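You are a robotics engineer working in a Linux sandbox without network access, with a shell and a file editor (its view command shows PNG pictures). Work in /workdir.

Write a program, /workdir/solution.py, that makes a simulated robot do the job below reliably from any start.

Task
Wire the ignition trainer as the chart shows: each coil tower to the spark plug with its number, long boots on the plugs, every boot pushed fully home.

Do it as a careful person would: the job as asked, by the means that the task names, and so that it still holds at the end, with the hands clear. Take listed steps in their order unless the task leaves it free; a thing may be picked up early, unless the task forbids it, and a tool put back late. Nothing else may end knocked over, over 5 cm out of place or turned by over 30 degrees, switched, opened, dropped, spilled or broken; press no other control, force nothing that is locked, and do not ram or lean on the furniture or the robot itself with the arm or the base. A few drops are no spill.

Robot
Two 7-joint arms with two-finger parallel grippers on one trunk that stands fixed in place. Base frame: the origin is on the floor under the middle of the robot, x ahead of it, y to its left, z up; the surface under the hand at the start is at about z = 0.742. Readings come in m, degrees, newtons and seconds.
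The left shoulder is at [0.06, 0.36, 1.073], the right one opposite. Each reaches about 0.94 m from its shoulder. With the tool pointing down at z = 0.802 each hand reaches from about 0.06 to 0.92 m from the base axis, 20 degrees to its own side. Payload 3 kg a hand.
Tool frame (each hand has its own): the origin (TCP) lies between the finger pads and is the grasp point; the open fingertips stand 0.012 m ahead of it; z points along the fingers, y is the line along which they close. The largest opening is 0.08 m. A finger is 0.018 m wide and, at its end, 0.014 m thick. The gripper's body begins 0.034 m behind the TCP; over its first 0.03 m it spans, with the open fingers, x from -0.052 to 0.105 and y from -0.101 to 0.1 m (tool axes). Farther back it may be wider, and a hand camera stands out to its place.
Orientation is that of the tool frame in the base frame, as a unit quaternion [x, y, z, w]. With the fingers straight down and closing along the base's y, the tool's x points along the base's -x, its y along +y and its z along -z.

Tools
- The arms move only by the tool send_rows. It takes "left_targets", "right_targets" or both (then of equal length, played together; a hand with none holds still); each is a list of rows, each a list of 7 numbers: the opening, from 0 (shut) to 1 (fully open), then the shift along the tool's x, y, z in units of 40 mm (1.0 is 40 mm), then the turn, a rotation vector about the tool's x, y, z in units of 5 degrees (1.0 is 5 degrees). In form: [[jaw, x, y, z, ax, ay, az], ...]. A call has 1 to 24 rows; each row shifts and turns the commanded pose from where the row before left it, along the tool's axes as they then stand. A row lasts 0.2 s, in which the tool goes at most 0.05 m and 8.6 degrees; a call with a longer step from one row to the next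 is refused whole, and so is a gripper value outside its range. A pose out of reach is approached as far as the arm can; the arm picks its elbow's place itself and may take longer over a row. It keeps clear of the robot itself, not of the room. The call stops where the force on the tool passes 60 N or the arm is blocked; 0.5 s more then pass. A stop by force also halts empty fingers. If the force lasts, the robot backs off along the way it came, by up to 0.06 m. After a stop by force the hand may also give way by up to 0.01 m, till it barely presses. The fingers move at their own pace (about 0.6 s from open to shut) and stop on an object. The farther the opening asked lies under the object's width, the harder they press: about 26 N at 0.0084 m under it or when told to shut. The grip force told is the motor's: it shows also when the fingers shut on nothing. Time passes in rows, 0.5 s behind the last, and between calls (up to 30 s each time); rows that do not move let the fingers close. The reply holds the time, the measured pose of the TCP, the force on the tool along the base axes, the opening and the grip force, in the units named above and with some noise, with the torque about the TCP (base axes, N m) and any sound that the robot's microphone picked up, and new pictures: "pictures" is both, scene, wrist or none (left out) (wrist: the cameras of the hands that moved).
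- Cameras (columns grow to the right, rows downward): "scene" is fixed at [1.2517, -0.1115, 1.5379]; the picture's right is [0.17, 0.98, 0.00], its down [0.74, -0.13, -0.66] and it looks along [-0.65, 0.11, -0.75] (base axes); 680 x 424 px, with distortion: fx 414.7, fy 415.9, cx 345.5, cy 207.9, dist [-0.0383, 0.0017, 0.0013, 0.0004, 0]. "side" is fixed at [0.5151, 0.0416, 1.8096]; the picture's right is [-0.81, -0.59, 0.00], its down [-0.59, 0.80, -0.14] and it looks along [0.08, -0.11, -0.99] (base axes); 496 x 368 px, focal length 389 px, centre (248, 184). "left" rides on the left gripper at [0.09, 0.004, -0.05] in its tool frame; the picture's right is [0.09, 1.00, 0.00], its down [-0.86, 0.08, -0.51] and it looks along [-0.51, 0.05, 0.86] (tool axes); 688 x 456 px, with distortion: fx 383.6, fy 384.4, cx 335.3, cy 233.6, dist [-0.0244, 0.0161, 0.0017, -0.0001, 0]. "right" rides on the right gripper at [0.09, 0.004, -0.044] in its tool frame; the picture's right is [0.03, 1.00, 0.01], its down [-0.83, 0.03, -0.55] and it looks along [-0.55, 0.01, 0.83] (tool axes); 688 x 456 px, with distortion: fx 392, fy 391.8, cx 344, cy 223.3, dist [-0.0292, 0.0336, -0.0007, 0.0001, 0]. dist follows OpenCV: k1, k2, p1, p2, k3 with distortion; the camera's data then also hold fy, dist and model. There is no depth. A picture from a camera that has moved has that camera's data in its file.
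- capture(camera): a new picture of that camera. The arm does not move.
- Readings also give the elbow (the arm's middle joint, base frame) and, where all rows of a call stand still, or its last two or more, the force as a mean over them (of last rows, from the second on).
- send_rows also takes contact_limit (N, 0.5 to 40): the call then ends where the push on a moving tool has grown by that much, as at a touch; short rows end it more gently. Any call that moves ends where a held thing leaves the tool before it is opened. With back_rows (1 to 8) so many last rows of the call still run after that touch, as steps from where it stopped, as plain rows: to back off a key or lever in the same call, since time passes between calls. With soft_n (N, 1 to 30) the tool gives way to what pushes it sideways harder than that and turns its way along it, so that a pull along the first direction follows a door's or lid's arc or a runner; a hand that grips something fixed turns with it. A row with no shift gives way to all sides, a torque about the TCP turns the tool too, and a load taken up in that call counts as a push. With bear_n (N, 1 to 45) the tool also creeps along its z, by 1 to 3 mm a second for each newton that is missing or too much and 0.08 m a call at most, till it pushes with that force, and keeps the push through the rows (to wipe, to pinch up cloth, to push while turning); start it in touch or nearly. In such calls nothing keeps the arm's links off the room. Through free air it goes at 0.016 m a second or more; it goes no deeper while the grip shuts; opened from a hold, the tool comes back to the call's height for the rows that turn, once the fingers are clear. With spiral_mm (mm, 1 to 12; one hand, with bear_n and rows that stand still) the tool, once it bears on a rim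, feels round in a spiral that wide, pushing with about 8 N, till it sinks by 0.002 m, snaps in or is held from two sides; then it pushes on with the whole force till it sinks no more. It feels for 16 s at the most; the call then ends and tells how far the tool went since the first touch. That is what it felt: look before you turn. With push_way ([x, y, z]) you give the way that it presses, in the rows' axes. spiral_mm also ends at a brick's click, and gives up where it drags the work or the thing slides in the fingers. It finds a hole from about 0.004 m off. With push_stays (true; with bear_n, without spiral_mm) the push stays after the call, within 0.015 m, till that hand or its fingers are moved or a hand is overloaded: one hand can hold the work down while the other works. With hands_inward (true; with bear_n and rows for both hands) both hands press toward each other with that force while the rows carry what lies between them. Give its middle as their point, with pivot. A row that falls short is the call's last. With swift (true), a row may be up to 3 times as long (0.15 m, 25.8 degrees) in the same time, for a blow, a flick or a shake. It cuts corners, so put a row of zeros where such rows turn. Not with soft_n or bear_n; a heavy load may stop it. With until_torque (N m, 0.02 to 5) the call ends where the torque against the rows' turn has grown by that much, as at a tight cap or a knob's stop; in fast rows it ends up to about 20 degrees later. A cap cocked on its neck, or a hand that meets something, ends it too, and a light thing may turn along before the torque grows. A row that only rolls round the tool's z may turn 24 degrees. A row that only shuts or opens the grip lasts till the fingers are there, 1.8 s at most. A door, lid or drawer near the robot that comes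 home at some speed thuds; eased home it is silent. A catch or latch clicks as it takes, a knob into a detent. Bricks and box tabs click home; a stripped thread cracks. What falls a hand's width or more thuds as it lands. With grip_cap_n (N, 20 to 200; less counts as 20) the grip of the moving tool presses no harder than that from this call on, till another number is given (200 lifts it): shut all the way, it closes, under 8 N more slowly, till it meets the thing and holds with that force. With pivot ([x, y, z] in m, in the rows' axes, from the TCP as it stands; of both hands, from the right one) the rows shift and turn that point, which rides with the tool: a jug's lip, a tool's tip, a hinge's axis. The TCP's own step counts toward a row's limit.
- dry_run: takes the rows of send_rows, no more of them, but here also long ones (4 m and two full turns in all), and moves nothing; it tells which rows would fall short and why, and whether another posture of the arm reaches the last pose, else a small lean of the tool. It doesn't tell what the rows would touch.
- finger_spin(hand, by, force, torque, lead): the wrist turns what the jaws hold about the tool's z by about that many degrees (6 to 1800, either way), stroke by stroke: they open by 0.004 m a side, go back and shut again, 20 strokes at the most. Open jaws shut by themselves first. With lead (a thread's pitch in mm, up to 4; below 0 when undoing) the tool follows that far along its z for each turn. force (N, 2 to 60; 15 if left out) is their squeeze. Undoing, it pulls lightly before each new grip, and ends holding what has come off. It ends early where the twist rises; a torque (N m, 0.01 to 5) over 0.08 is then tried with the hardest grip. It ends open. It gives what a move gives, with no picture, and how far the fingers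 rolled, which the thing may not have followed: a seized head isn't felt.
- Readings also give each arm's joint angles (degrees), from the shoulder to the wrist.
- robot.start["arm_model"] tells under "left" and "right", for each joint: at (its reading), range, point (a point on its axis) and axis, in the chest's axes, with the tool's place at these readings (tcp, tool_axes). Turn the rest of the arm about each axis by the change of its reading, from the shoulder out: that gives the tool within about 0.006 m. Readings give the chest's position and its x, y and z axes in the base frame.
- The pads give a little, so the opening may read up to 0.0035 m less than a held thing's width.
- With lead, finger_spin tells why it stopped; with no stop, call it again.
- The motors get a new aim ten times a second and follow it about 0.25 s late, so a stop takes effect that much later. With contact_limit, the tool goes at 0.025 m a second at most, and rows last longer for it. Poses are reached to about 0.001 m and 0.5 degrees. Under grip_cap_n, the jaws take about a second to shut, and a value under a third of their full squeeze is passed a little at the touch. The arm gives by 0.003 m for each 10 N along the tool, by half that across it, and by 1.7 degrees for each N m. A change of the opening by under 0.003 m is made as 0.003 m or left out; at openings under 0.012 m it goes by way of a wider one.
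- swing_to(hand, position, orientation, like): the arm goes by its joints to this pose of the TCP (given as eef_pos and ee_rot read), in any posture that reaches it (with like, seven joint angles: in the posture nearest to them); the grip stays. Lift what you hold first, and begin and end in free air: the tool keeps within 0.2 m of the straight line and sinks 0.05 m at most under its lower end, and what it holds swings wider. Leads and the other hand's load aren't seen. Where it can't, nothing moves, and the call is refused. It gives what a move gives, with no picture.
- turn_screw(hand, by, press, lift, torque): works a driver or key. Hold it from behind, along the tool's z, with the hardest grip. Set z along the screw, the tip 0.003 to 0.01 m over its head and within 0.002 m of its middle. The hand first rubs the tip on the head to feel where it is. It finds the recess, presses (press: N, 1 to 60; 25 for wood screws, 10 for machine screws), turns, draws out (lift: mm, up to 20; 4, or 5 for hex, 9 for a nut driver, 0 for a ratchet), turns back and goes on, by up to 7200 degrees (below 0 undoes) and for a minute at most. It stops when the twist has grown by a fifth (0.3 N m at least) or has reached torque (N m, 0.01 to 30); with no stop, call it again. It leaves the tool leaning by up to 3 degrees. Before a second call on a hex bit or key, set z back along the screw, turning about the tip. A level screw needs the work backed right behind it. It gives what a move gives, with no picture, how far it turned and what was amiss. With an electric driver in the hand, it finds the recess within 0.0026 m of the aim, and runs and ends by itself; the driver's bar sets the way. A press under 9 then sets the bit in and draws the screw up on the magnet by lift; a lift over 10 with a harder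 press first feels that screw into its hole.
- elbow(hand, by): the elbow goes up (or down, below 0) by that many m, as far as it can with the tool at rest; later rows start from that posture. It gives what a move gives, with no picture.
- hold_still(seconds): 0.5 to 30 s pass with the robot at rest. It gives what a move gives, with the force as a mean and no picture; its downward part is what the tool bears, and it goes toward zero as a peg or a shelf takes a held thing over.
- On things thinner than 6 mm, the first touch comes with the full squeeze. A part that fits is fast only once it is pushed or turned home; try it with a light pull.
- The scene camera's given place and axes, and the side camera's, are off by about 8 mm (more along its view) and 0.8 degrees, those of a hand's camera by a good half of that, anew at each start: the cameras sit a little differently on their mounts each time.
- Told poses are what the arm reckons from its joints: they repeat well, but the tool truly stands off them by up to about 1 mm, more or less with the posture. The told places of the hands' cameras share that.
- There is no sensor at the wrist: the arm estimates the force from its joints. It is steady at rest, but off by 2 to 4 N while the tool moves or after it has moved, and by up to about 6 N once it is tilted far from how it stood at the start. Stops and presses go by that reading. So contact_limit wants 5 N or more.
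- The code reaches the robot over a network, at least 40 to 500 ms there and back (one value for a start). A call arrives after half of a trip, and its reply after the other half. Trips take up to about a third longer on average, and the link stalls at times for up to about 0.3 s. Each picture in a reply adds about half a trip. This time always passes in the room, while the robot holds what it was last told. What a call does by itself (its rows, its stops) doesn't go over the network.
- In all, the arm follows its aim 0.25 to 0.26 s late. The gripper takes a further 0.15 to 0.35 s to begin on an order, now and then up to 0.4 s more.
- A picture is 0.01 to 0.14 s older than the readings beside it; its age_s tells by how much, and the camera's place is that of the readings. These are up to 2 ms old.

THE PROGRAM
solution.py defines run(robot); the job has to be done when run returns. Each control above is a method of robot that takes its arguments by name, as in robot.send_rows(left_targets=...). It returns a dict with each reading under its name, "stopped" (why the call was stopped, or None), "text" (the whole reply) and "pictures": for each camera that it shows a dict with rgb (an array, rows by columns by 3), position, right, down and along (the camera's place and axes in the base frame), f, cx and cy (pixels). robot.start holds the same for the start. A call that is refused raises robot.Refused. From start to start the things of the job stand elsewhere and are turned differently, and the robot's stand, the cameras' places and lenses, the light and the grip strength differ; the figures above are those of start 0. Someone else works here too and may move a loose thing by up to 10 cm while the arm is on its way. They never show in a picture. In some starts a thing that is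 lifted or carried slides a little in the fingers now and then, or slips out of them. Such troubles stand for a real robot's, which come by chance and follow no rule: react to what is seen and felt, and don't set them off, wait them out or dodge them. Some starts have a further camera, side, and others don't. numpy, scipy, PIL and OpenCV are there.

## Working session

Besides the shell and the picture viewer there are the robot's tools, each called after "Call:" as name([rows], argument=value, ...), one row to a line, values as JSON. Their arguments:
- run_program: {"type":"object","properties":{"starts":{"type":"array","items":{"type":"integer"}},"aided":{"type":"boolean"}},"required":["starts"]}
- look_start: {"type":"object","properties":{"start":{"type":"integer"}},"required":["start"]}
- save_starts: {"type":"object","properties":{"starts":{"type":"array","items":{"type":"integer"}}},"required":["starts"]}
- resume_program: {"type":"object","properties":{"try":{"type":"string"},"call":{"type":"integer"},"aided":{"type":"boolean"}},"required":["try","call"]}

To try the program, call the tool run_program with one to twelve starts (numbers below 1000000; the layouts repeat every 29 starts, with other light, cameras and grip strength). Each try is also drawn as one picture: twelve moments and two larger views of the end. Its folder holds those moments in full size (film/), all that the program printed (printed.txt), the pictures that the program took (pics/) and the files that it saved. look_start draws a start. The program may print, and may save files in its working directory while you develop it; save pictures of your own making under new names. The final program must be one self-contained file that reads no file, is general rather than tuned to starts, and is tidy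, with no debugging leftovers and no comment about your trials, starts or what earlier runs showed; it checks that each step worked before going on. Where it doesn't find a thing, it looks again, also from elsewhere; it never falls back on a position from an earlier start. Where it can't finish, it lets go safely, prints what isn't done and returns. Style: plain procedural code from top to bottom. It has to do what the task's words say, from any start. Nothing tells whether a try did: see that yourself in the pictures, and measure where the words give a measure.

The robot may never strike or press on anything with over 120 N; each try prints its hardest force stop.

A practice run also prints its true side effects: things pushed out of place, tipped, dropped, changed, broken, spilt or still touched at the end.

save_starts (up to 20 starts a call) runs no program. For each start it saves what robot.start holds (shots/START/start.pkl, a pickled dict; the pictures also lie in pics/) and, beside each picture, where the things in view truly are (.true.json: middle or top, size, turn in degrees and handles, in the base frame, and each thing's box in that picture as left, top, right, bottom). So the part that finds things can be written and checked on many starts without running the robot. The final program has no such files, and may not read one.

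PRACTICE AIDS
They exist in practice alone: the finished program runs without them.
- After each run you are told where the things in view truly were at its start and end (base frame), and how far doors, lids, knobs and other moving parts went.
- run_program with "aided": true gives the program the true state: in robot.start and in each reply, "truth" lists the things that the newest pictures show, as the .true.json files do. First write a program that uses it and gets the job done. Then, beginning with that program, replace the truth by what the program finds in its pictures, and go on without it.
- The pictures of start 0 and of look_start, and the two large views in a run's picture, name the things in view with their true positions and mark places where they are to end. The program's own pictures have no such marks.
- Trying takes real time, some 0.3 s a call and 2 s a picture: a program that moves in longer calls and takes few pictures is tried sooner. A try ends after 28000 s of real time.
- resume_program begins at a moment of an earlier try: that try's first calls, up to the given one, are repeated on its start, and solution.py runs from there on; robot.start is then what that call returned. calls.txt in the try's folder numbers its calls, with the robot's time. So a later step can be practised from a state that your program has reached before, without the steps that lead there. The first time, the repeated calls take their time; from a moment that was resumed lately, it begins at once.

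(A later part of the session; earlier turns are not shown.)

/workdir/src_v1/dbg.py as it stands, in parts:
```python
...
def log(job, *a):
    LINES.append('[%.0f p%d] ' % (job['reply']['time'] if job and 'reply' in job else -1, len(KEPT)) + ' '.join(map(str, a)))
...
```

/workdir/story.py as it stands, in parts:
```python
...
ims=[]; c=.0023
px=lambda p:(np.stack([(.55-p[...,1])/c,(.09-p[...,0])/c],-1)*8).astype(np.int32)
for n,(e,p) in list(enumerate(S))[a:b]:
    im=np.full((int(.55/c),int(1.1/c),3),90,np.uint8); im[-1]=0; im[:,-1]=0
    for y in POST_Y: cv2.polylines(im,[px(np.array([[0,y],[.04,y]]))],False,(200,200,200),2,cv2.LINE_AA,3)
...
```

Call:
run_program(starts=[0,1,2,4,6,8,17,19])

```text
start 0: the program ran to its end; ended at 1692 s after 510 calls; force stops 1, the hardest at 74 N; side effects: none; picture: runs/011_start0/film.png
truly, at the start (base frame, m): ignition lead middle [0.623, 0.306, 0.747]; long boot middle [0.547, 0.208, 0.751], turned -159.0 degrees; short boot middle [0.585, 0.178, 0.752], turned 123.0 degrees; ignition lead middle [0.605, -0.13, 0.747]; long boot middle [0.514, -0.061, 0.751], turned -122.0 degrees; short boot middle [0.601, -0.001, 0.752], turned 112.0 degrees; ignition lead middle [0.494, -0.352, 0.747]; long boot middle [0.478, -0.225, 0.751], turned -155.0 degrees; short boot middle [0.562, -0.233, 0.752], turned 36.0 degrees; ignition lead middle [0.817, 0.285, 0.747]; long boot middle [0.715, 0.212, 0.751], turned -114.0 degrees; short boot middle [0.753, 0.178, 0.752], turned 96.0 degrees; ignition lead middle [0.731, 0.026, 0.747]; long boot middle [0.687, -0.09, 0.751], turned -9.0 degrees; short boot middle [0.732, -0.108, 0.752], turned 139.0 degrees; ignition lead middle [0.658, -0.355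, 0.747]
truly, at the end (base frame, m): ignition lead middle [0.676, 0.084, 0.779]; long boot middle [0.794, 0.141, 0.794], turned 96.0 degrees; short boot middle [0.77, -0.018, 0.794], turned 78.0 degrees; ignition lead middle [0.655, -0.106, 0.783]; long boot middle [0.72, -0.211, 0.794], turned -94.0 degrees; short boot middle [0.762, -0.055, 0.794], turned 78.0 degrees; ignition lead middle [0.621, -0.21, 0.778]; long boot middle [0.696, -0.328, 0.794], turned -87.0 degrees; short boot middle [0.745, -0.137, 0.794], turned 78.0 degrees; ignition lead middle [0.704, 0.18, 0.773]; long boot middle [0.819, 0.258, 0.794], turned 129.0 degrees; short boot middle [0.787, 0.063, 0.794], turned -104.0 degrees; ignition lead middle [0.731, 0.026, 0.747]; long boot middle [0.687, -0.09, 0.751], turned -9.0 degrees; short boot middle [0.732, -0.108, 0.752], turned 168.0 degrees; ignition lead middle [0.518, -0.711, 0.74]
Not done: no boot is home on plug 3, plug 4, tower 4, tower 3
time 1692 plans 20 failed 6 pics 202

start 1: the program ran to its end; ended at 1878 s after 494 calls; force stops 0; side effects: none; picture: runs/011_start1/film.png
truly, at the start (base frame, m): ignition lead middle [0.331, 0.322, 0.752]; long boot middle [0.277, 0.212, 0.756], turned -167.0 degrees; short boot middle [0.327, 0.187, 0.758], turned 146.0 degrees; ignition lead middle [0.454, -0.05, 0.759]; long boot middle [0.365, 0.034, 0.756], turned -143.0 degrees; short boot middle [0.375, 0.054, 0.759], turned -113.0 degrees; ignition lead middle [0.334, -0.345, 0.752]; long boot middle [0.307, -0.223, 0.756], turned -150.0 degrees; short boot middle [0.355, -0.213, 0.758], turned 148.0 degrees; ignition lead middle [0.564, 0.347, 0.752]; long boot middle [0.475, 0.261, 0.756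], turned -167.0 degrees; short boot middle [0.509, 0.225, 0.758], turned 115.0 degrees; ignition lead middle [0.491, -0.051, 0.758]; long boot middle [0.536, -0.161, 0.757], turned 20.0 degrees; short boot middle [0.567, -0.157, 0.759], turned 9.0 degrees; ignition lead middle [0.571, -0.399, 0.752]
truly, at the end (base frame, m): ignition lead middle [0.392, -0.641, 0.754]; long boot middle [0.509, -0.614, 0.757], turned 2.0 degrees; short boot middle [0.525, -0.634, 0.758], turned 11.0 degrees; ignition lead middle [0.454, -0.05, 0.759]; long boot middle [0.365, 0.034, 0.756], turned -143.0 degrees; short boot middle [0.375, 0.054, 0.759], turned -113.0 degrees; ignition lead middle [0.499, 0.685, 0.746]; long boot middle [0.458, 0.571, 0.757], turned 89.0 degrees; short boot middle [0.475, 0.556, 0.758], turned 72.0 degrees; ignition lead middle [0.466, 0.176, 0.787]; long boot middle [0.565, 0.272, 0.8], turned 84.0 degrees; short boot middle [0.568, 0.074, 0.8], turned 84.0 degrees; ignition lead middle [0.491, -0.051, 0.758]; long boot middle [0.536, -0.161, 0.757], turned 20.0 degrees; short boot middle [0.567, -0.157, 0.759], turned 9.0 degrees; ignition lead middle [0.465, -0.232, 0.819]
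Not done: no boot is home on plug 3, plug 5, plug 2, plug 4, tower 4, tower 5, tower 2, tower 3
time 1877 plans 20 failed 1 pics 174

start 2: the program ran to its end; ended at 1727 s after 606 calls; force stops 2, the hardest at 94 N; side effects: none; picture: runs/011_start2/film.png
truly, at the start (base frame, m): ignition lead middle [0.634, 0.35, 0.744]; long boot middle [0.552, 0.252, 0.745], turned 153.0 degrees; short boot middle [0.611, 0.217, 0.748], turned -179.0 degrees; ignition lead middle [0.445, 0.014, 0.739]; long boot middle [0.523, 0.125, 0.745], turned -51.0 degrees; short boot middle [0.586, 0.022, 0.747], turned -74.0 degrees; ignition lead middle [0.474, -0.366, 0.741]; long boot middle [0.442, -0.246, 0.745], turned -148.0 degrees; short boot middle [0.489, -0.233, 0.746], turned 150.0 degrees; ignition lead middle [0.681, 0.308, 0.741]; long boot middle [0.698, 0.185, 0.745], turned -126.0 degrees; short boot middle [0.747, 0.192, 0.746], turned 163.0 degrees; ignition lead middle [0.734, -0.121, 0.741]; long boot middle [0.677, -0.23, 0.745], turned 130.0 degrees; short boot middle [0.72, -0.254, 0.746], turned 88.0 degrees; ignition lead middle [0.668, -0.226, 0.747]
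truly, at the end (base frame, m): ignition lead middle [0.668, 0.067, 0.793]; long boot middle [0.785, 0.13, 0.788], turned 90.0 degrees; short boot middle [0.759, -0.03, 0.789], turned -102.0 degrees; ignition lead middle [0.624, -0.121, 0.766]; long boot middle [0.708, -0.222, 0.789], turned -100.0 degrees; short boot middle [0.751, -0.067, 0.789], turned -51.0 degrees; ignition lead middle [0.607, -0.472, 0.742]; long boot middle [0.647, -0.366, 0.745], turned 8.0 degrees; short boot middle [0.693, -0.369, 0.747], turned -137.0 degrees; ignition lead middle [0.694, 0.171, 0.782]; long boot middle [0.811, 0.246, 0.789], turned 78.0 degrees; short boot middle [0.777, 0.052, 0.789], turned 70.0 degrees; ignition lead middle [0.734, -0.121, 0.741]; long boot middle [0.679, -0.23, 0.745], turned 172.0 degrees; short boot middle [0.72, -0.254, 0.747], turned 89.0 degrees; ignition lead middle [0.539, -0.073, 0.744]
Not done: no boot is home on plug 3, plug 6, tower 4, tower 3, tower 6
time 1726 plans 20 failed 5 pics 244

start 4: the program ran to its end; ended at 1739 s after 563 calls; force stops 0; side effects: ig lead4 is still touched; picture: runs/011_start4/film.png
truly, at the start (base frame, m): ignition lead middle [0.439, 0.295, 0.748]; long boot middle [0.345, 0.208, 0.752], turned -144.0 degrees; short boot middle [0.404, 0.166, 0.753], turned 114.0 degrees; ignition lead middle [0.406, -0.077, 0.748]; long boot middle [0.326, 0.019, 0.752], turned -120.0 degrees; short boot middle [0.39, 0.061, 0.753], turned 127.0 degrees; ignition lead middle [0.407, -0.436, 0.763]; long boot middle [0.366, -0.322, 0.752], turned 18.0 degrees; short boot middle [0.397, -0.306, 0.754], turned 0.0 degrees; ignition lead middle [0.565, 0.283, 0.748]; long boot middle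 [0.519, 0.169, 0.752], turned -17.0 degrees; short boot middle [0.563, 0.148, 0.753], turned 92.0 degrees; ignition lead middle [0.485, 0.105, 0.748]; long boot middle [0.448, -0.006, 0.752], turned -64.0 degrees; short boot middle [0.49, -0.032, 0.753], turned 81.0 degrees; ignition lead middle [0.473, -0.457, 0.758]
truly, at the end (base frame, m): ignition lead middle [0.507, 0.071, 0.79]; long boot middle [0.577, 0.229, 0.796], turned -77.0 degrees; short boot middle [0.61, -0.072, 0.796], turned 95.0 degrees; ignition lead middle [0.518, -0.22, 0.774]; long boot middle [0.62, -0.308, 0.796], turned -177.0 degrees; short boot middle [0.612, -0.111, 0.796], turned -131.0 degrees; ignition lead middle [0.44, -0.255, 0.764]; long boot middle [0.558, -0.219, 0.768], turned 85.0 degrees; short boot middle [0.548, -0.203, 0.759], turned 28.0 degrees; ignition lead middle [0.229, 0.537, 0.997]; long boot middle [0.368, 0.514, 1.092], turned 77.0 degrees; short boot middle [0.27, 0.522, 0.817], turned 79.0 degrees; ignition lead middle [0.485, 0.086, 0.774]; long boot middle [0.581, 0.17, 0.795], turned -125.0 degrees; short boot middle [0.603, 0.011, 0.796], turned 74.0 degrees; ignition lead middle [0.508, -0.123, 0.776]
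Not done: no boot is home on plug 1, plug 4, tower 1, tower 4
time 1739 plans 18 failed 4 pics 232

start 6: the program ran to its end; ended at 1495 s after 472 calls; force stops 0; side effects: none; picture: runs/011_start6/film.png
truly, at the start (base frame, m): ignition lead middle [0.474, 0.346, 0.75]; long boot middle [0.374, 0.27, 0.751], turned 166.0 degrees; short boot middle [0.409, 0.23, 0.751], turned 134.0 degrees; ignition lead middle [0.319, -0.03, 0.745]; long boot middle [0.335, 0.093, 0.749], turned -169.0 degrees; short boot middle [0.362, 0.093, 0.751], turned 145.0 degrees; ignition lead middle [0.374, -0.332, 0.745]; long boot middle [0.291, -0.226, 0.749], turned -141.0 degrees; short boot middle [0.409, -0.195, 0.751], turned 106.0 degrees; ignition lead middle [0.51, 0.357, 0.75]; long boot middle [0.515, 0.233, 0.752], turned -153.0 degrees; short boot middle [0.559, 0.234, 0.751], turned -168.0 degrees; ignition lead middle [0.419, 0.055, 0.745]; long boot middle [0.421, -0.073, 0.749], turned 27.0 degrees; short boot middle [0.466, -0.053, 0.751], turned -165.0 degrees; ignition lead middle [0.467, -0.386, 0.745]
truly, at the end (base frame, m): ignition lead middle [0.454, -0.313, 0.757]; long boot middle [0.566, -0.333, 0.793], turned -83.0 degrees; short boot middle [0.556, -0.393, 0.751], turned 51.0 degrees; ignition lead middle [0.448, 0.674, 0.744]; long boot middle [0.4, 0.562, 0.75], turned 172.0 degrees; short boot middle [0.371, 0.573, 0.752], turned 75.0 degrees; ignition lead middle [0.492, -0.116, 0.79]; long boot middle [0.569, -0.272, 0.793], turned 103.0 degrees; short boot middle [0.592, 0.03, 0.793], turned 73.0 degrees; ignition lead middle [0.339, -0.518, 0.747]; long boot middle [0.422, -0.432, 0.752], turned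 68.0 degrees; short boot middle [0.443, -0.441, 0.751], turned -150.0 degrees; ignition lead middle [0.485, 0.063, 0.77]; long boot middle [0.589, 0.146, 0.793], turned 146.0 degrees; short boot middle [0.59, -0.014, 0.793], turned 88.0 degrees; ignition lead middle [0.473, -0.127, 0.771]
Not done: no boot is home on plug 1, plug 3, tower 1, tower 3, tower 6
time 1494 plans 20 failed 7 pics 168

start 8: the program ran to its end; ended at 1675 s after 522 calls; force stops 0; side effects: none; picture: runs/011_start8/film.png
truly, at the start (base frame, m): ignition lead middle [0.382, 0.156, 0.751]; long boot middle [0.362, 0.034, 0.755], turned -134.0 degrees; short boot middle [0.426, 0.027, 0.757], turned 175.0 degrees; ignition lead middle [0.352, -0.273, 0.753]; long boot middle [0.382, -0.209, 0.756], turned -83.0 degrees; short boot middle [0.378, -0.163, 0.762], turned 18.0 degrees; ignition lead middle [0.427, -0.547, 0.755]; long boot middle [0.367, -0.44, 0.756], turned 21.0 degrees; short boot middle [0.384, -0.424, 0.758], turned 15.0 degrees; ignition lead middle [0.63, 0.162, 0.755]; long boot middle [0.591, 0.054, 0.755], turned 157.0 degrees; short boot middle [0.617, 0.028, 0.758], turned -175.0 degrees; ignition lead middle [0.577, -0.14, 0.751]; long boot middle [0.469, -0.199, 0.755], turned 164.0 degrees; short boot middle [0.522, -0.268, 0.757], turned 73.0 degrees; ignition lead middle [0.51, -0.556, 0.756]
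truly, at the end (base frame, m): ignition lead middle [0.527, 0.03, 0.787]; long boot middle [0.62, 0.133, 0.799], turned 36.0 degrees; short boot middle [0.638, -0.064, 0.799], turned 92.0 degrees; ignition lead middle [0.538, -0.9, 0.744]; long boot middle [0.518, -0.821, 0.757], turned -49.0 degrees; short boot middle [0.515, -0.778, 0.759], turned 33.0 degrees; ignition lead middle [0.427, -0.547, 0.755]; long boot middle [0.367, -0.44, 0.756], turned 21.0 degrees; short boot middle [0.384, -0.424, 0.758], turned 15.0 degrees; ignition lead middle [0.58, -0.11, 0.793]; long boot middle [0.623, 0.072, 0.799], turned 44.0 degrees; short boot middle [0.645, -0.23, 0.799], turned 93.0 degrees; ignition lead middle [0.528, -0.066, 0.774]; long boot middle [0.626, 0.013, 0.799], turned -168.0 degrees; short boot middle [0.641, -0.147, 0.799], turned 93.0 degrees; ignition lead middle [0.51, -0.556, 0.756]
Not done: no boot is home on plug 2, plug 4, plug 6, tower 4, tower 2, tower 6
time 1675 plans 20 failed 0 pics 186

start 17: the program ran to its end; ended at 1732 s after 551 calls; force stops 0; side effects: none; picture: runs/011_start17/film.png
truly, at the start (base frame, m): ignition lead middle [0.417, 0.222, 0.738]; long boot middle [0.295, 0.203, 0.742], turned 143.0 degrees; short boot middle [0.303, 0.151, 0.744], turned 86.0 degrees; ignition lead middle [0.353, -0.09, 0.738]; long boot middle [0.31, 0.035, 0.742], turned -165.0 degrees; short boot middle [0.413, 0.037, 0.744], turned 97.0 degrees; ignition lead middle [0.331, -0.402, 0.738]; long boot middle [0.258, -0.296, 0.742], turned -135.0 degrees; short boot middle [0.308, -0.272, 0.744], turned -167.0 degrees; ignition lead middle [0.573, 0.211, 0.765]; long boot middle [0.531, 0.113, 0.743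], turned 138.0 degrees; short boot middle [0.555, 0.082, 0.746], turned 177.0 degrees; ignition lead middle [0.491, 0.078, 0.738]; long boot middle [0.474, -0.04, 0.742], turned -137.0 degrees; short boot middle [0.52, -0.055, 0.744], turned 103.0 degrees; ignition lead middle [0.4, -0.347, 0.74]
truly, at the end (base frame, m): ignition lead middle [0.45, 0.136, 0.769]; long boot middle [0.547, 0.234, 0.786], turned -94.0 degrees; short boot middle [0.555, 0.037, 0.786], turned 89.0 degrees; ignition lead middle [0.442, -0.165, 0.769]; long boot middle [0.546, -0.245, 0.786], turned -88.0 degrees; short boot middle [0.555, -0.084, 0.786], turned 146.0 degrees; ignition lead middle [0.308, -0.668, 0.745]; long boot middle [0.365, -0.758, 0.743], turned -133.0 degrees; short boot middle [0.353, -0.794, 0.727], turned -107.0 degrees; ignition lead middle [0.435, 0.211, 0.755]; long boot middle [0.547, 0.175, 0.786], turned -91.0 degrees; short boot middle [0.467, 0.344, 0.745], turned -94.0 degrees; ignition lead middle [0.438, 0.045, 0.777]; long boot middle [0.547, 0.115, 0.786], turned -91.0 degrees; short boot middle [0.554, -0.046, 0.787], turned -97.0 degrees; ignition lead middle [0.456, -0.261, 0.773]
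Not done: no boot is home on plug 4, tower 4, tower 3
time 1732 plans 20 failed 2 pics 208

start 19: the program ran to its end; ended at 1754 s after 592 calls; force stops 0; side effects: none; picture: runs/011_start19/film.png
truly, at the start (base frame, m): ignition lead middle [0.422, 0.325, 0.735]; long boot middle [0.37, 0.212, 0.739], turned -146.0 degrees; short boot middle [0.414, 0.192, 0.741], turned 136.0 degrees; ignition lead middle [0.449, -0.13, 0.739]; long boot middle [0.441, -0.016, 0.743], turned -99.0 degrees; short boot middle [0.423, -0.053, 0.741], turned 47.0 degrees; ignition lead middle [0.443, -0.367, 0.735]; long boot middle [0.421, -0.244, 0.739], turned -153.0 degrees; short boot middle [0.47, -0.236, 0.741], turned 145.0 degrees; ignition lead middle [0.625, 0.247, 0.735]; long boot middle [0.586, 0.132, 0.739], turned -140.0 degrees; short boot middle [0.631, 0.112, 0.741], turned 93.0 degrees; ignition lead middle [0.559, -0.028, 0.735]; long boot middle [0.532, -0.149, 0.739], turned -148.0 degrees; short boot middle [0.577, -0.161, 0.741], turned 107.0 degrees; ignition lead middle [0.551, -0.349, 0.735]
truly, at the end (base frame, m): ignition lead middle [0.531, 0.153, 0.769]; long boot middle [0.623, 0.256, 0.783], turned -123.0 degrees; short boot middle [0.642, 0.06, 0.783], turned 89.0 degrees; ignition lead middle [0.572, -0.143, 0.792]; long boot middle [0.656, -0.282, 0.783], turned -152.0 degrees; short boot middle [0.645, 0.022, 0.783], turned -132.0 degrees; ignition lead middle [0.543, -0.149, 0.764]; long boot middle [0.653, -0.222, 0.783], turned 43.0 degrees; short boot middle [0.65, -0.062, 0.782], turned 78.0 degrees; ignition lead middle [0.465, 0.177, 0.754]; long boot middle [0.627, 0.197, 0.783], turned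 -61.0 degrees; short boot middle [0.453, 0.015, 0.741], turned 8.0 degrees; ignition lead middle [0.571, -0.029, 0.735]; long boot middle [0.534, -0.148, 0.74], turned 85.0 degrees; short boot middle [0.577, -0.161, 0.741], turned 110.0 degrees; ignition lead middle [0.558, -0.247, 0.76]
Not done: no boot is home on plug 5, tower 5, tower 3
time 1754 plans 20 failed 5 pics 230
```

```bash
cd /workdir && cat > pl.sh <<'E'
#!/bin/bash
# one line per plan
python - "$@" <<'P'
import sys,re
for d in sys.argv[1:]:
    print('==',d); out=[]
    for l in open(f'/workdir/runs/{d}/log.txt'):
        m=re.match(r'\[(\d+) p(\d+)\] PLAN (\w)\w+ (\w)\w+ (.*?) post (\w+) cost (\S+) \((.*?)\) -> \((.*?)\)',l)
        if m:
            f=lambda s:(lambda v:'%.0f,%.0f,%.0f/%s,%s'%(float(v[0])/10,float(v[1])/10,float(v[2])/10,v[3],v[4]))(s.split())
            out.append('%d t%s %s%s %s c%s %s>%s'%(len(out),m[1],m[3].upper(),m[4],m[5].replace('cable ','k').replace('boot',''),m[7],f(m[8]),f(m[9]) if m[6]=='None' else 'P'+m[6]))
        elif out:
            if 'FAILED' in l: out[-1]+=' FAIL'
            if 'snap' in l and 'HEARD' in l: out[-1]+=' snap'
            if 'thud' in l: out[-1]+=' thud'
            if 'changed by as much' in l: out[-1]+=' T'+re.search(r"limit': (\d+)",l)[1]
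            if 'passed its limit' in l: out[-1]+=' HIT'+re.search(r'limit at (\d+)',l)[1]
            elif 'stopped' in l and 'changed by' not in l and 'sank' not in l: out[-1]+=' ['+l.split('hand): ')[-1][:28]+']'
    print(*out,sep='\n')
P
E
chmod +x pl.sh; ./pl.sh 011_start{0,1,2,4}
```

```text
== 011_start0
0 t81 Ll  c3.7 -10,24,2/235,8>P0 snap
1 t180 Ls  c-14.2 -13,50,2/33,19>P6 snap
2 t260 Ll  c3.3 -27,20,2/256,8>P2 snap HIT74
3 t356 Ls  c-12.6 -13,38,2/66,14>P8 snap
4 t435 Rl  c6.8 -24,-8,1/153,0>P3 snap
5 t532 Rs  c-14.6 -13,-36,2/297,6>P9 snap
6 t605 Rl  c5.3 -25,-24,1/93,-0>P5 snap
7 t694 Rs  c-14.8 -13,-51,2/302,5>P11 snap
8 t796 Rl k147 c13.7 -6,-39,1/105,0>-12,-39,1/-62,0
9 t882 Rl k147 c8.0 -9,-38,1/98,0>-12,-45,1/110,0
10 t986 Rl  c8.1 -9,-63,1/296,0>-10,-60,2/300,0
11 t1090 Rs k21 c8.1 -4,-57,1/-80,0>-5,-56,1/77,0 T12
12 t1176 Rl k49 c7.9 -5,-60,1/82,0>-5,-64,1/83,0 T12
13 t1260 Rl k63 c7.7 -6,-66,1/79,0>-8,-69,1/92,0 T12
14 t1367 Rl k119 c8.4 -10,-74,1/59,0>-9,-74,1/56,0 FAIL
15 t1437 Rs  c7.9 -6,-64,2/-6,-3>-10,-54,2/100,8 FAIL
16 t1508 Rs k119 c8.4 -13,-67,6/65,0>-14,-66,1/71,0 FAIL
17 t1567 Rs k133 c8.5 -14,-68,6/57,0>-15,-67,1/56,0 FAIL
18 t1624 Rs k77 c8.8 -12,-63,5/57,0>-14,-64,1/104,0 FAIL
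19 t1681 Rs k49 c8.9 -10,-61,5/58,0>-13,-65,1/35,0 FAIL
== 011_start1
0 t81 Ll  c2.0 -10,29,2/238,0>P0 snap
1 t183 Ls  c-15.0 -12,50,1/64,-1>P6 snap
2 t271 Rs k21 c8.3 -24,25,1/81,0>-11,-47,1/260,0 T12
3 t364 Rl k105 c7.5 -10,-56,1/114,0>-8,-58,1/109,0
4 t452 Rl k105 c7.5 -8,-58,1/110,0>-12,-55,1/87,0
5 t538 Rl k91 c7.6 -12,-53,1/79,0>-16,-60,1/-3,0
6 t626 Rs k161 c7.8 -0,-40,1/92,0>-17,-50,1/38,0
7 t713 Rs  c7.3 -6,-59,9/5,0>-4,-54,2/40,0 FAIL
8 t746 Rl k133 c7.8 -19,-51,1/30,0>-11,-35,1/-54,0
9 t828 Rl  c6.2 -5,-49,1/268,1>P5 snap
10 t924 Rs  c-15.0 -3,-45,1/284,1>P11 snap
11 t1028 Ll k35 c11.0 -25,-27,1/250,0>-17,42,1/77,0
12 t1145 Ls k91 c7.6 -13,45,1/-109,0>-13,47,1/39,0
13 t1235 Ll k63 c7.4 -9,45,1/68,0>-8,49,1/70,0
14 t1323 Ll k49 c7.4 -7,50,1/57,0>-8,54,1/-57,0
15 t1439 Ll k105 c7.6 -10,59,1/-73,0>-10,59,1/-72,0
16 t1550 Ls k91 c7.5 -6,57,1/-80,0>-5,59,1/-102,0
17 t1639 Ll k77 c7.4 -8,59,1/-71,0>-8,64,1/-96,0
18 t1726 Ll k91 c7.5 -9,65,1/-102,0>-11,68,1/-106,0
19 t1813 Ll k77 c7.6 -7,67,2/-80,0>-11,70,1/-90,0
== 011_start2
0 t88 Rl  c-0.4 -27,12,1/53,-0>P3 snap
1 t194 Rs  c-13.2 -9,-36,2/320,8>P9 snap
2 t279 Ll  c2.5 -27,25,2/255,8>P2 snap
3 t384 Ls k21 c-10.8 -16,36,2/47,0>-12,38,1/40,0
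4 t456 Ls  c-11.9 -9,40,2/60,2>-25,45,2/100,0
5 t534 Ls k77 c-10.3 -22,31,1/81,0>-23,7,1/-115,0
6 t615 Rs  c-13.7 -24,6,2/235,9>P8 snap
7 t704 Ll  c1.9 -11,22,2/301,8>P0 snap
8 t806 Ls  c-14.0 -15,52,2/73,17>P6 snap
9 t894 Rl  c2.4 -18,-18,2/162,8>P4 snap
10 t1004 Rs  c-12.0 -15,-48,1/291,-0>-10,-45,2/300,0
11 t1079 Rs  c-12.0 -10,-45,1/305,1>-25,0,2/460,0
12 t1170 Rs k63 c-10.6 -14,-15,4/86,0>-23,-9,1/94,0 HIT94 HIT94 HIT90 HIT90
13 t1247 Rs k161 c-7.8 -19,-15,2/83,0>-22,-17,1/138,0 FAIL thud thud
14 t1301 Rs k21 c-9.8 -39,-19,1/57,0>-12,-38,1/114,0 FAIL
15 t1361 Rs k35 c-9.7 -37,-17,1/-153,-15>-13,-37,2/-74,-15 FAIL
16 t1433 Rs k21 c-8.2 -24,-45,2/101,15>-14,-49,2/-80,15 FAIL
17 t1513 Ls k21 c-10.5 -15,12,11/270,0>-21,-4,1/239,0 T15 T10 FAIL T15 T15 T15 T15 T15
18 t1600 Rs k21 c-8.2 -25,-39,2/-61,15>-20,-43,2/-85,15
19 t1676 Rs k21 c-6.8 -14,-46,1/5,0>-21,-4,1/60,0 T8
== 011_start4
0 t68 Rl  c1.6 -28,5,1/117,-1>P5 snap
1 t156 Rs  c-14.7 -14,-50,2/301,3>P11 snap
2 t225 Ll  c6.0 -16,2,1/245,-0>P2 snap
3 t337 Ls  c-10.6 -16,37,2/68,1>P8 T8 snap
4 t434 Ll  c5.6 -24,24,2/230,15>P1 snap
5 t545 Ls  c-14.9 -15,46,1/70,3>P10 snap T40
6 t647 Rl  c1.7 -15,-34,2/51,-7>P3 snap
7 t751 Rs k231 c-1.9 -9,-27,5/125,-15>-18,-12,2/183,-15 T15 T10 FAIL
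8 t820 Rs k189 c-5.7 -6,-30,7/-14,0>-23,-13,1/34,0 FAIL
9 t879 Rs k77 c-4.3 -8,-29,5/-32,0>-23,-7,1/74,0 T15 T10 FAIL
10 t941 Rs  c-14.9 -12,-42,2/291,3>P9 snap
11 t1036 Rl k133 c3.4 -17,-42,1/121,0>-18,-43,1/-66,0
12 t1140 Rl k49 c3.2 -17,-49,1/-89,0>-17,-49,1/85,0 T12
13 t1239 Rl k91 c3.4 -16,-53,4/91,0>-16,-54,1/-2,0 T12
14 t1376 Ll k217 c5.7 2,38,1/303,0>-12,57,1/318,0 T8 FAIL
15 t1474 Ll k147 c6.2 -3,36,1/-82,15>-13,42,2/82,15
16 t1576 Ll k63 c3.2 -11,51,1/90,0>-11,51,1/-97,0 thud thud
17 t1677 Ll k49 c3.2 -11,49,1/-99,0>-8,45,1/61,0 T12
```

```bash
cd /workdir && grep -c "dry" runs/011_start*/log.txt; grep -h "dry" runs/011_start{0,2}/log.txt | cut -c1-500 | awk 'NR%9==1' | head -5; sed -i 's/c=.0023/c=.003/; s/(.55-p\[...,1\])/(.8-p[...,1])/; s/int(1.1\/c)/int(1.6\/c)/' story.py; python story.py 011_start1 0 18
```

```text
runs/011_start0/log.txt:0
runs/011_start1/log.txt:0
runs/011_start17/log.txt:0
runs/011_start19/log.txt:0
runs/011_start2/log.txt:0
runs/011_start4/log.txt:0
runs/011_start6/log.txt:0
runs/011_start8/log.txt:0
```

View /workdir/v/a.png

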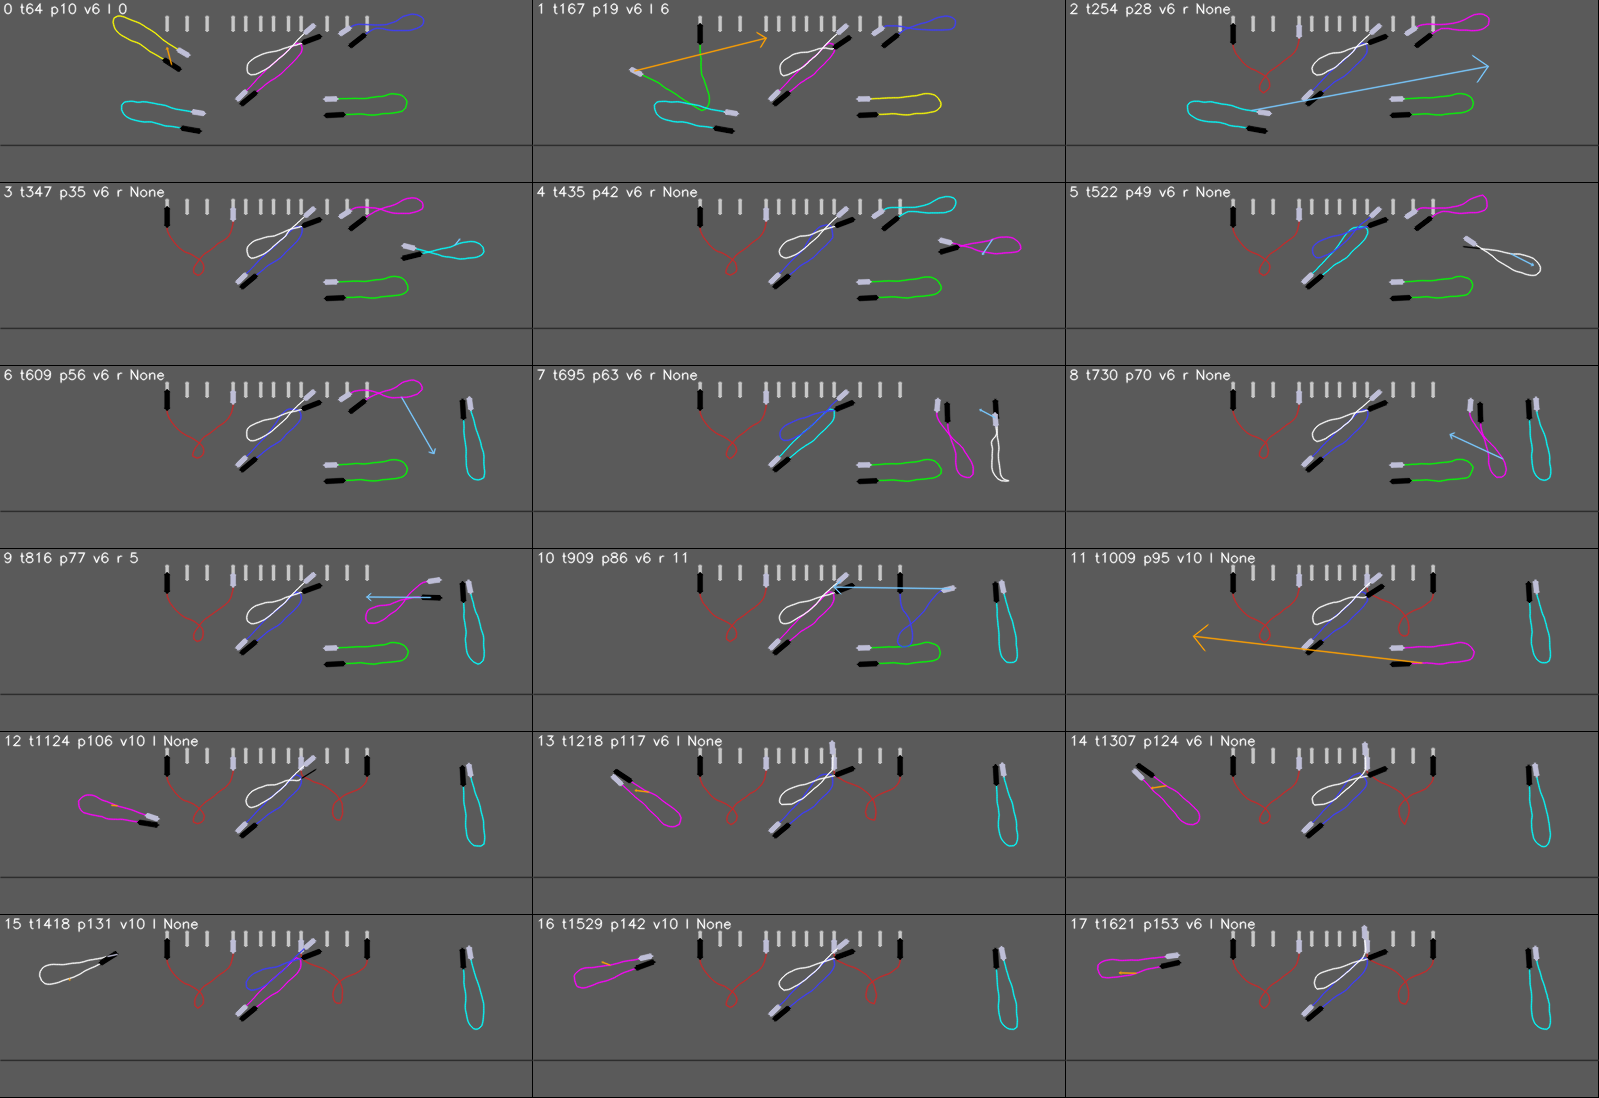

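```bash
cd /workdir && python story.py 011_start2 0 18; cp v/a.png v/b.png; python story.py 011_start4 6 18; ./pl.sh 011_start{6,17,19}
```

```text
== 011_start6
0 t77 Ll  c3.0 -17,-5,1/308,-0>P2 snap
1 t196 Ls k21 c-11.5 -13,44,3/272,0>-21,40,1/276,0
2 t260 Ls  c-11.0 -19,43,2/108,2>P8 snap
3 t349 Rs  c4.8 -17,-16,1/87,-0>-19,-51,2/100,0
4 t433 Rl  c0.1 -14,-24,1/95,0>P3 snap
5 t526 Rs  c-15.0 -14,-39,1/289,1>P9 snap
6 t607 Rl  c0.6 -26,-54,2/109,9>P4 snap
7 t697 Rs  c-15.0 -14,-45,1/289,1>P7 snap
8 t784 Ll k63 c3.3 -29,3,1/243,0>-20,60,1/68,0
9 t870 Ll k21 c8.1 -24,58,1/-133,0>-18,65,1/-100,0 T12
10 t957 Ll k77 c8.3 -20,70,2/-85,0>-20,70,1/-95,0 T12
11 t1041 Ll k119 c8.3 -18,74,3/-108,0>-17,74,1/-107,0 FAIL
12 t1089 Ll k147 c8.5 -18,76,2/-121,0>-19,77,1/-99,0 FAIL
13 t1134 Ll k21 c8.2 -21,64,4/-101,0>-12,64,1/-59,0 FAIL
14 t1171 Ll k91 c3.3 -17,70,4/48,0>-15,71,1/79,0 FAIL
15 t1215 Ls k147 c8.5 -15,72,2/41,0>-16,74,1/72,0 FAIL
16 t1259 Ll k105 c9.0 -19,72,4/-109,0>-15,73,1/-89,0 FAIL
17 t1306 Ls k175 c8.5 -13,75,1/-109,0>-14,74,1/-38,0 FAIL
18 t1352 Rl  c8.7 -25,30,1/224,-3>P5 snap
19 t1452 Rs k63 c-10.6 -13,-36,3/89,0>-8,-40,1/113,0 T12
== 011_start17
0 t73 Rs k35 c3.8 -13,-21,1/91,0>-8,-39,1/-80,0 T12
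1 t154 Rl  c2.2 -25,10,1/97,1>P3 snap
2 t261 Rs  c-9.4 -16,-43,1/283,-2>P9 snap
3 t359 Rl k77 c4.4 -5,-34,1/56,0>-9,-38,1/77,0 T8
4 t439 Rs k203 c6.2 -18,-41,1/72,0>-18,-79,1/63,0 T8
5 t517 Rl  c6.5 -13,-46,1/244,3>P5 snap
6 t606 Rs  c-15.0 -18,-46,1/253,-0>P11 FAIL
7 t644 Rs  c-12.5 -18,-46,1/252,-1>P11 snap
8 t717 Ll k203 c8.3 -8,24,1/3,0>-15,39,1/195,0
9 t799 Ll k203 c8.0 3,37,5/343,0>-4,67,1/350,0 FAIL
10 t859 Ll k147 c6.5 -11,31,2/-129,0>-16,50,1/38,0
11 t961 Ls  c8.2 -16,35,2/58,-2>-19,60,2/-80,8
12 t1060 Ll  c2.8 -26,27,2/204,15>P0 snap
13 t1171 Ls  c-14.9 -16,54,1/73,-2>P6 snap
14 t1265 Ll k35 c3.2 -6,54,4/32,0>-7,55,1/50,0
15 t1359 Ll  c0.5 -25,64,2/249,7>P2 snap
16 t1470 Ls k91 c-10.0 -11,18,9/8,0>-23,8,1/-88,0 thud thud
17 t1524 Ls  c-12.8 -11,-0,2/303,-8>P8 snap
18 t1606 Ll  c5.1 -4,61,2/71,-0>P1 snap
19 t1694 Ls k35 c-11.2 -13,38,2/284,0>-13,40,1/230,0
== 011_start19
0 t63 Ll  c5.5 -27,27,1/253,0>P0 snap
1 t172 Ls  c-14.9 -16,52,2/73,1>P6 T40 T40
2 t261 Rl  c5.8 -13,-18,1/82,1>P5 snap
3 t347 Rs  c-14.9 -14,-52,2/289,4>P11 T40 snap T40
4 t435 Rl  c5.3 -24,-19,1/80,-0>P3 snap
5 t543 Rs  c-15.0 -15,-41,1/289,0>P9 snap
6 t614 Rl  c5.1 -21,4,2/84,2>P4 snap
7 t727 Rs k49 c-6.1 -16,-37,1/-34,0>-24,-44,1/-63,0
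8 t798 Rs  c-14.8 -13,-40,2/289,6>P7 snap
9 t895 Ll k147 c6.1 -3,35,1/-78,15>-13,42,2/81,15
10 t996 Ll k119 c8.4 -13,45,1/71,0>-15,46,1/70,0
11 t1092 Ls k161 c8.5 -6,45,1/272,0>-18,45,1/215,0
12 t1191 Ls k105 c4.1 -17,43,5/-136,0>-22,63,1/-359,0 FAIL
13 t1245 Ls k35 c1.7 -26,43,1/1,-15>-21,65,2/-123,-15 FAIL
14 t1293 Ll  c5.2 -4,53,1/22,5>P1 snap
15 t1395 Ls  c-13.8 -11,38,2/86,0>P10 T10 FAIL thud thud
16 t1482 Ls  c-12.7 -9,6,2/307,12>P10 T8 T10 FAIL thud thud
17 t1562 Ls k161 c-7.8 -19,23,1/-55,15>-22,29,2/54,15
18 t1637 Ls  c-13.2 -12,8,2/303,7>P10 T10 FAIL thud thud
19 t1715 Ls k77 c-8.2 -14,16,2/-15,15>-23,10,2/-76,15
```

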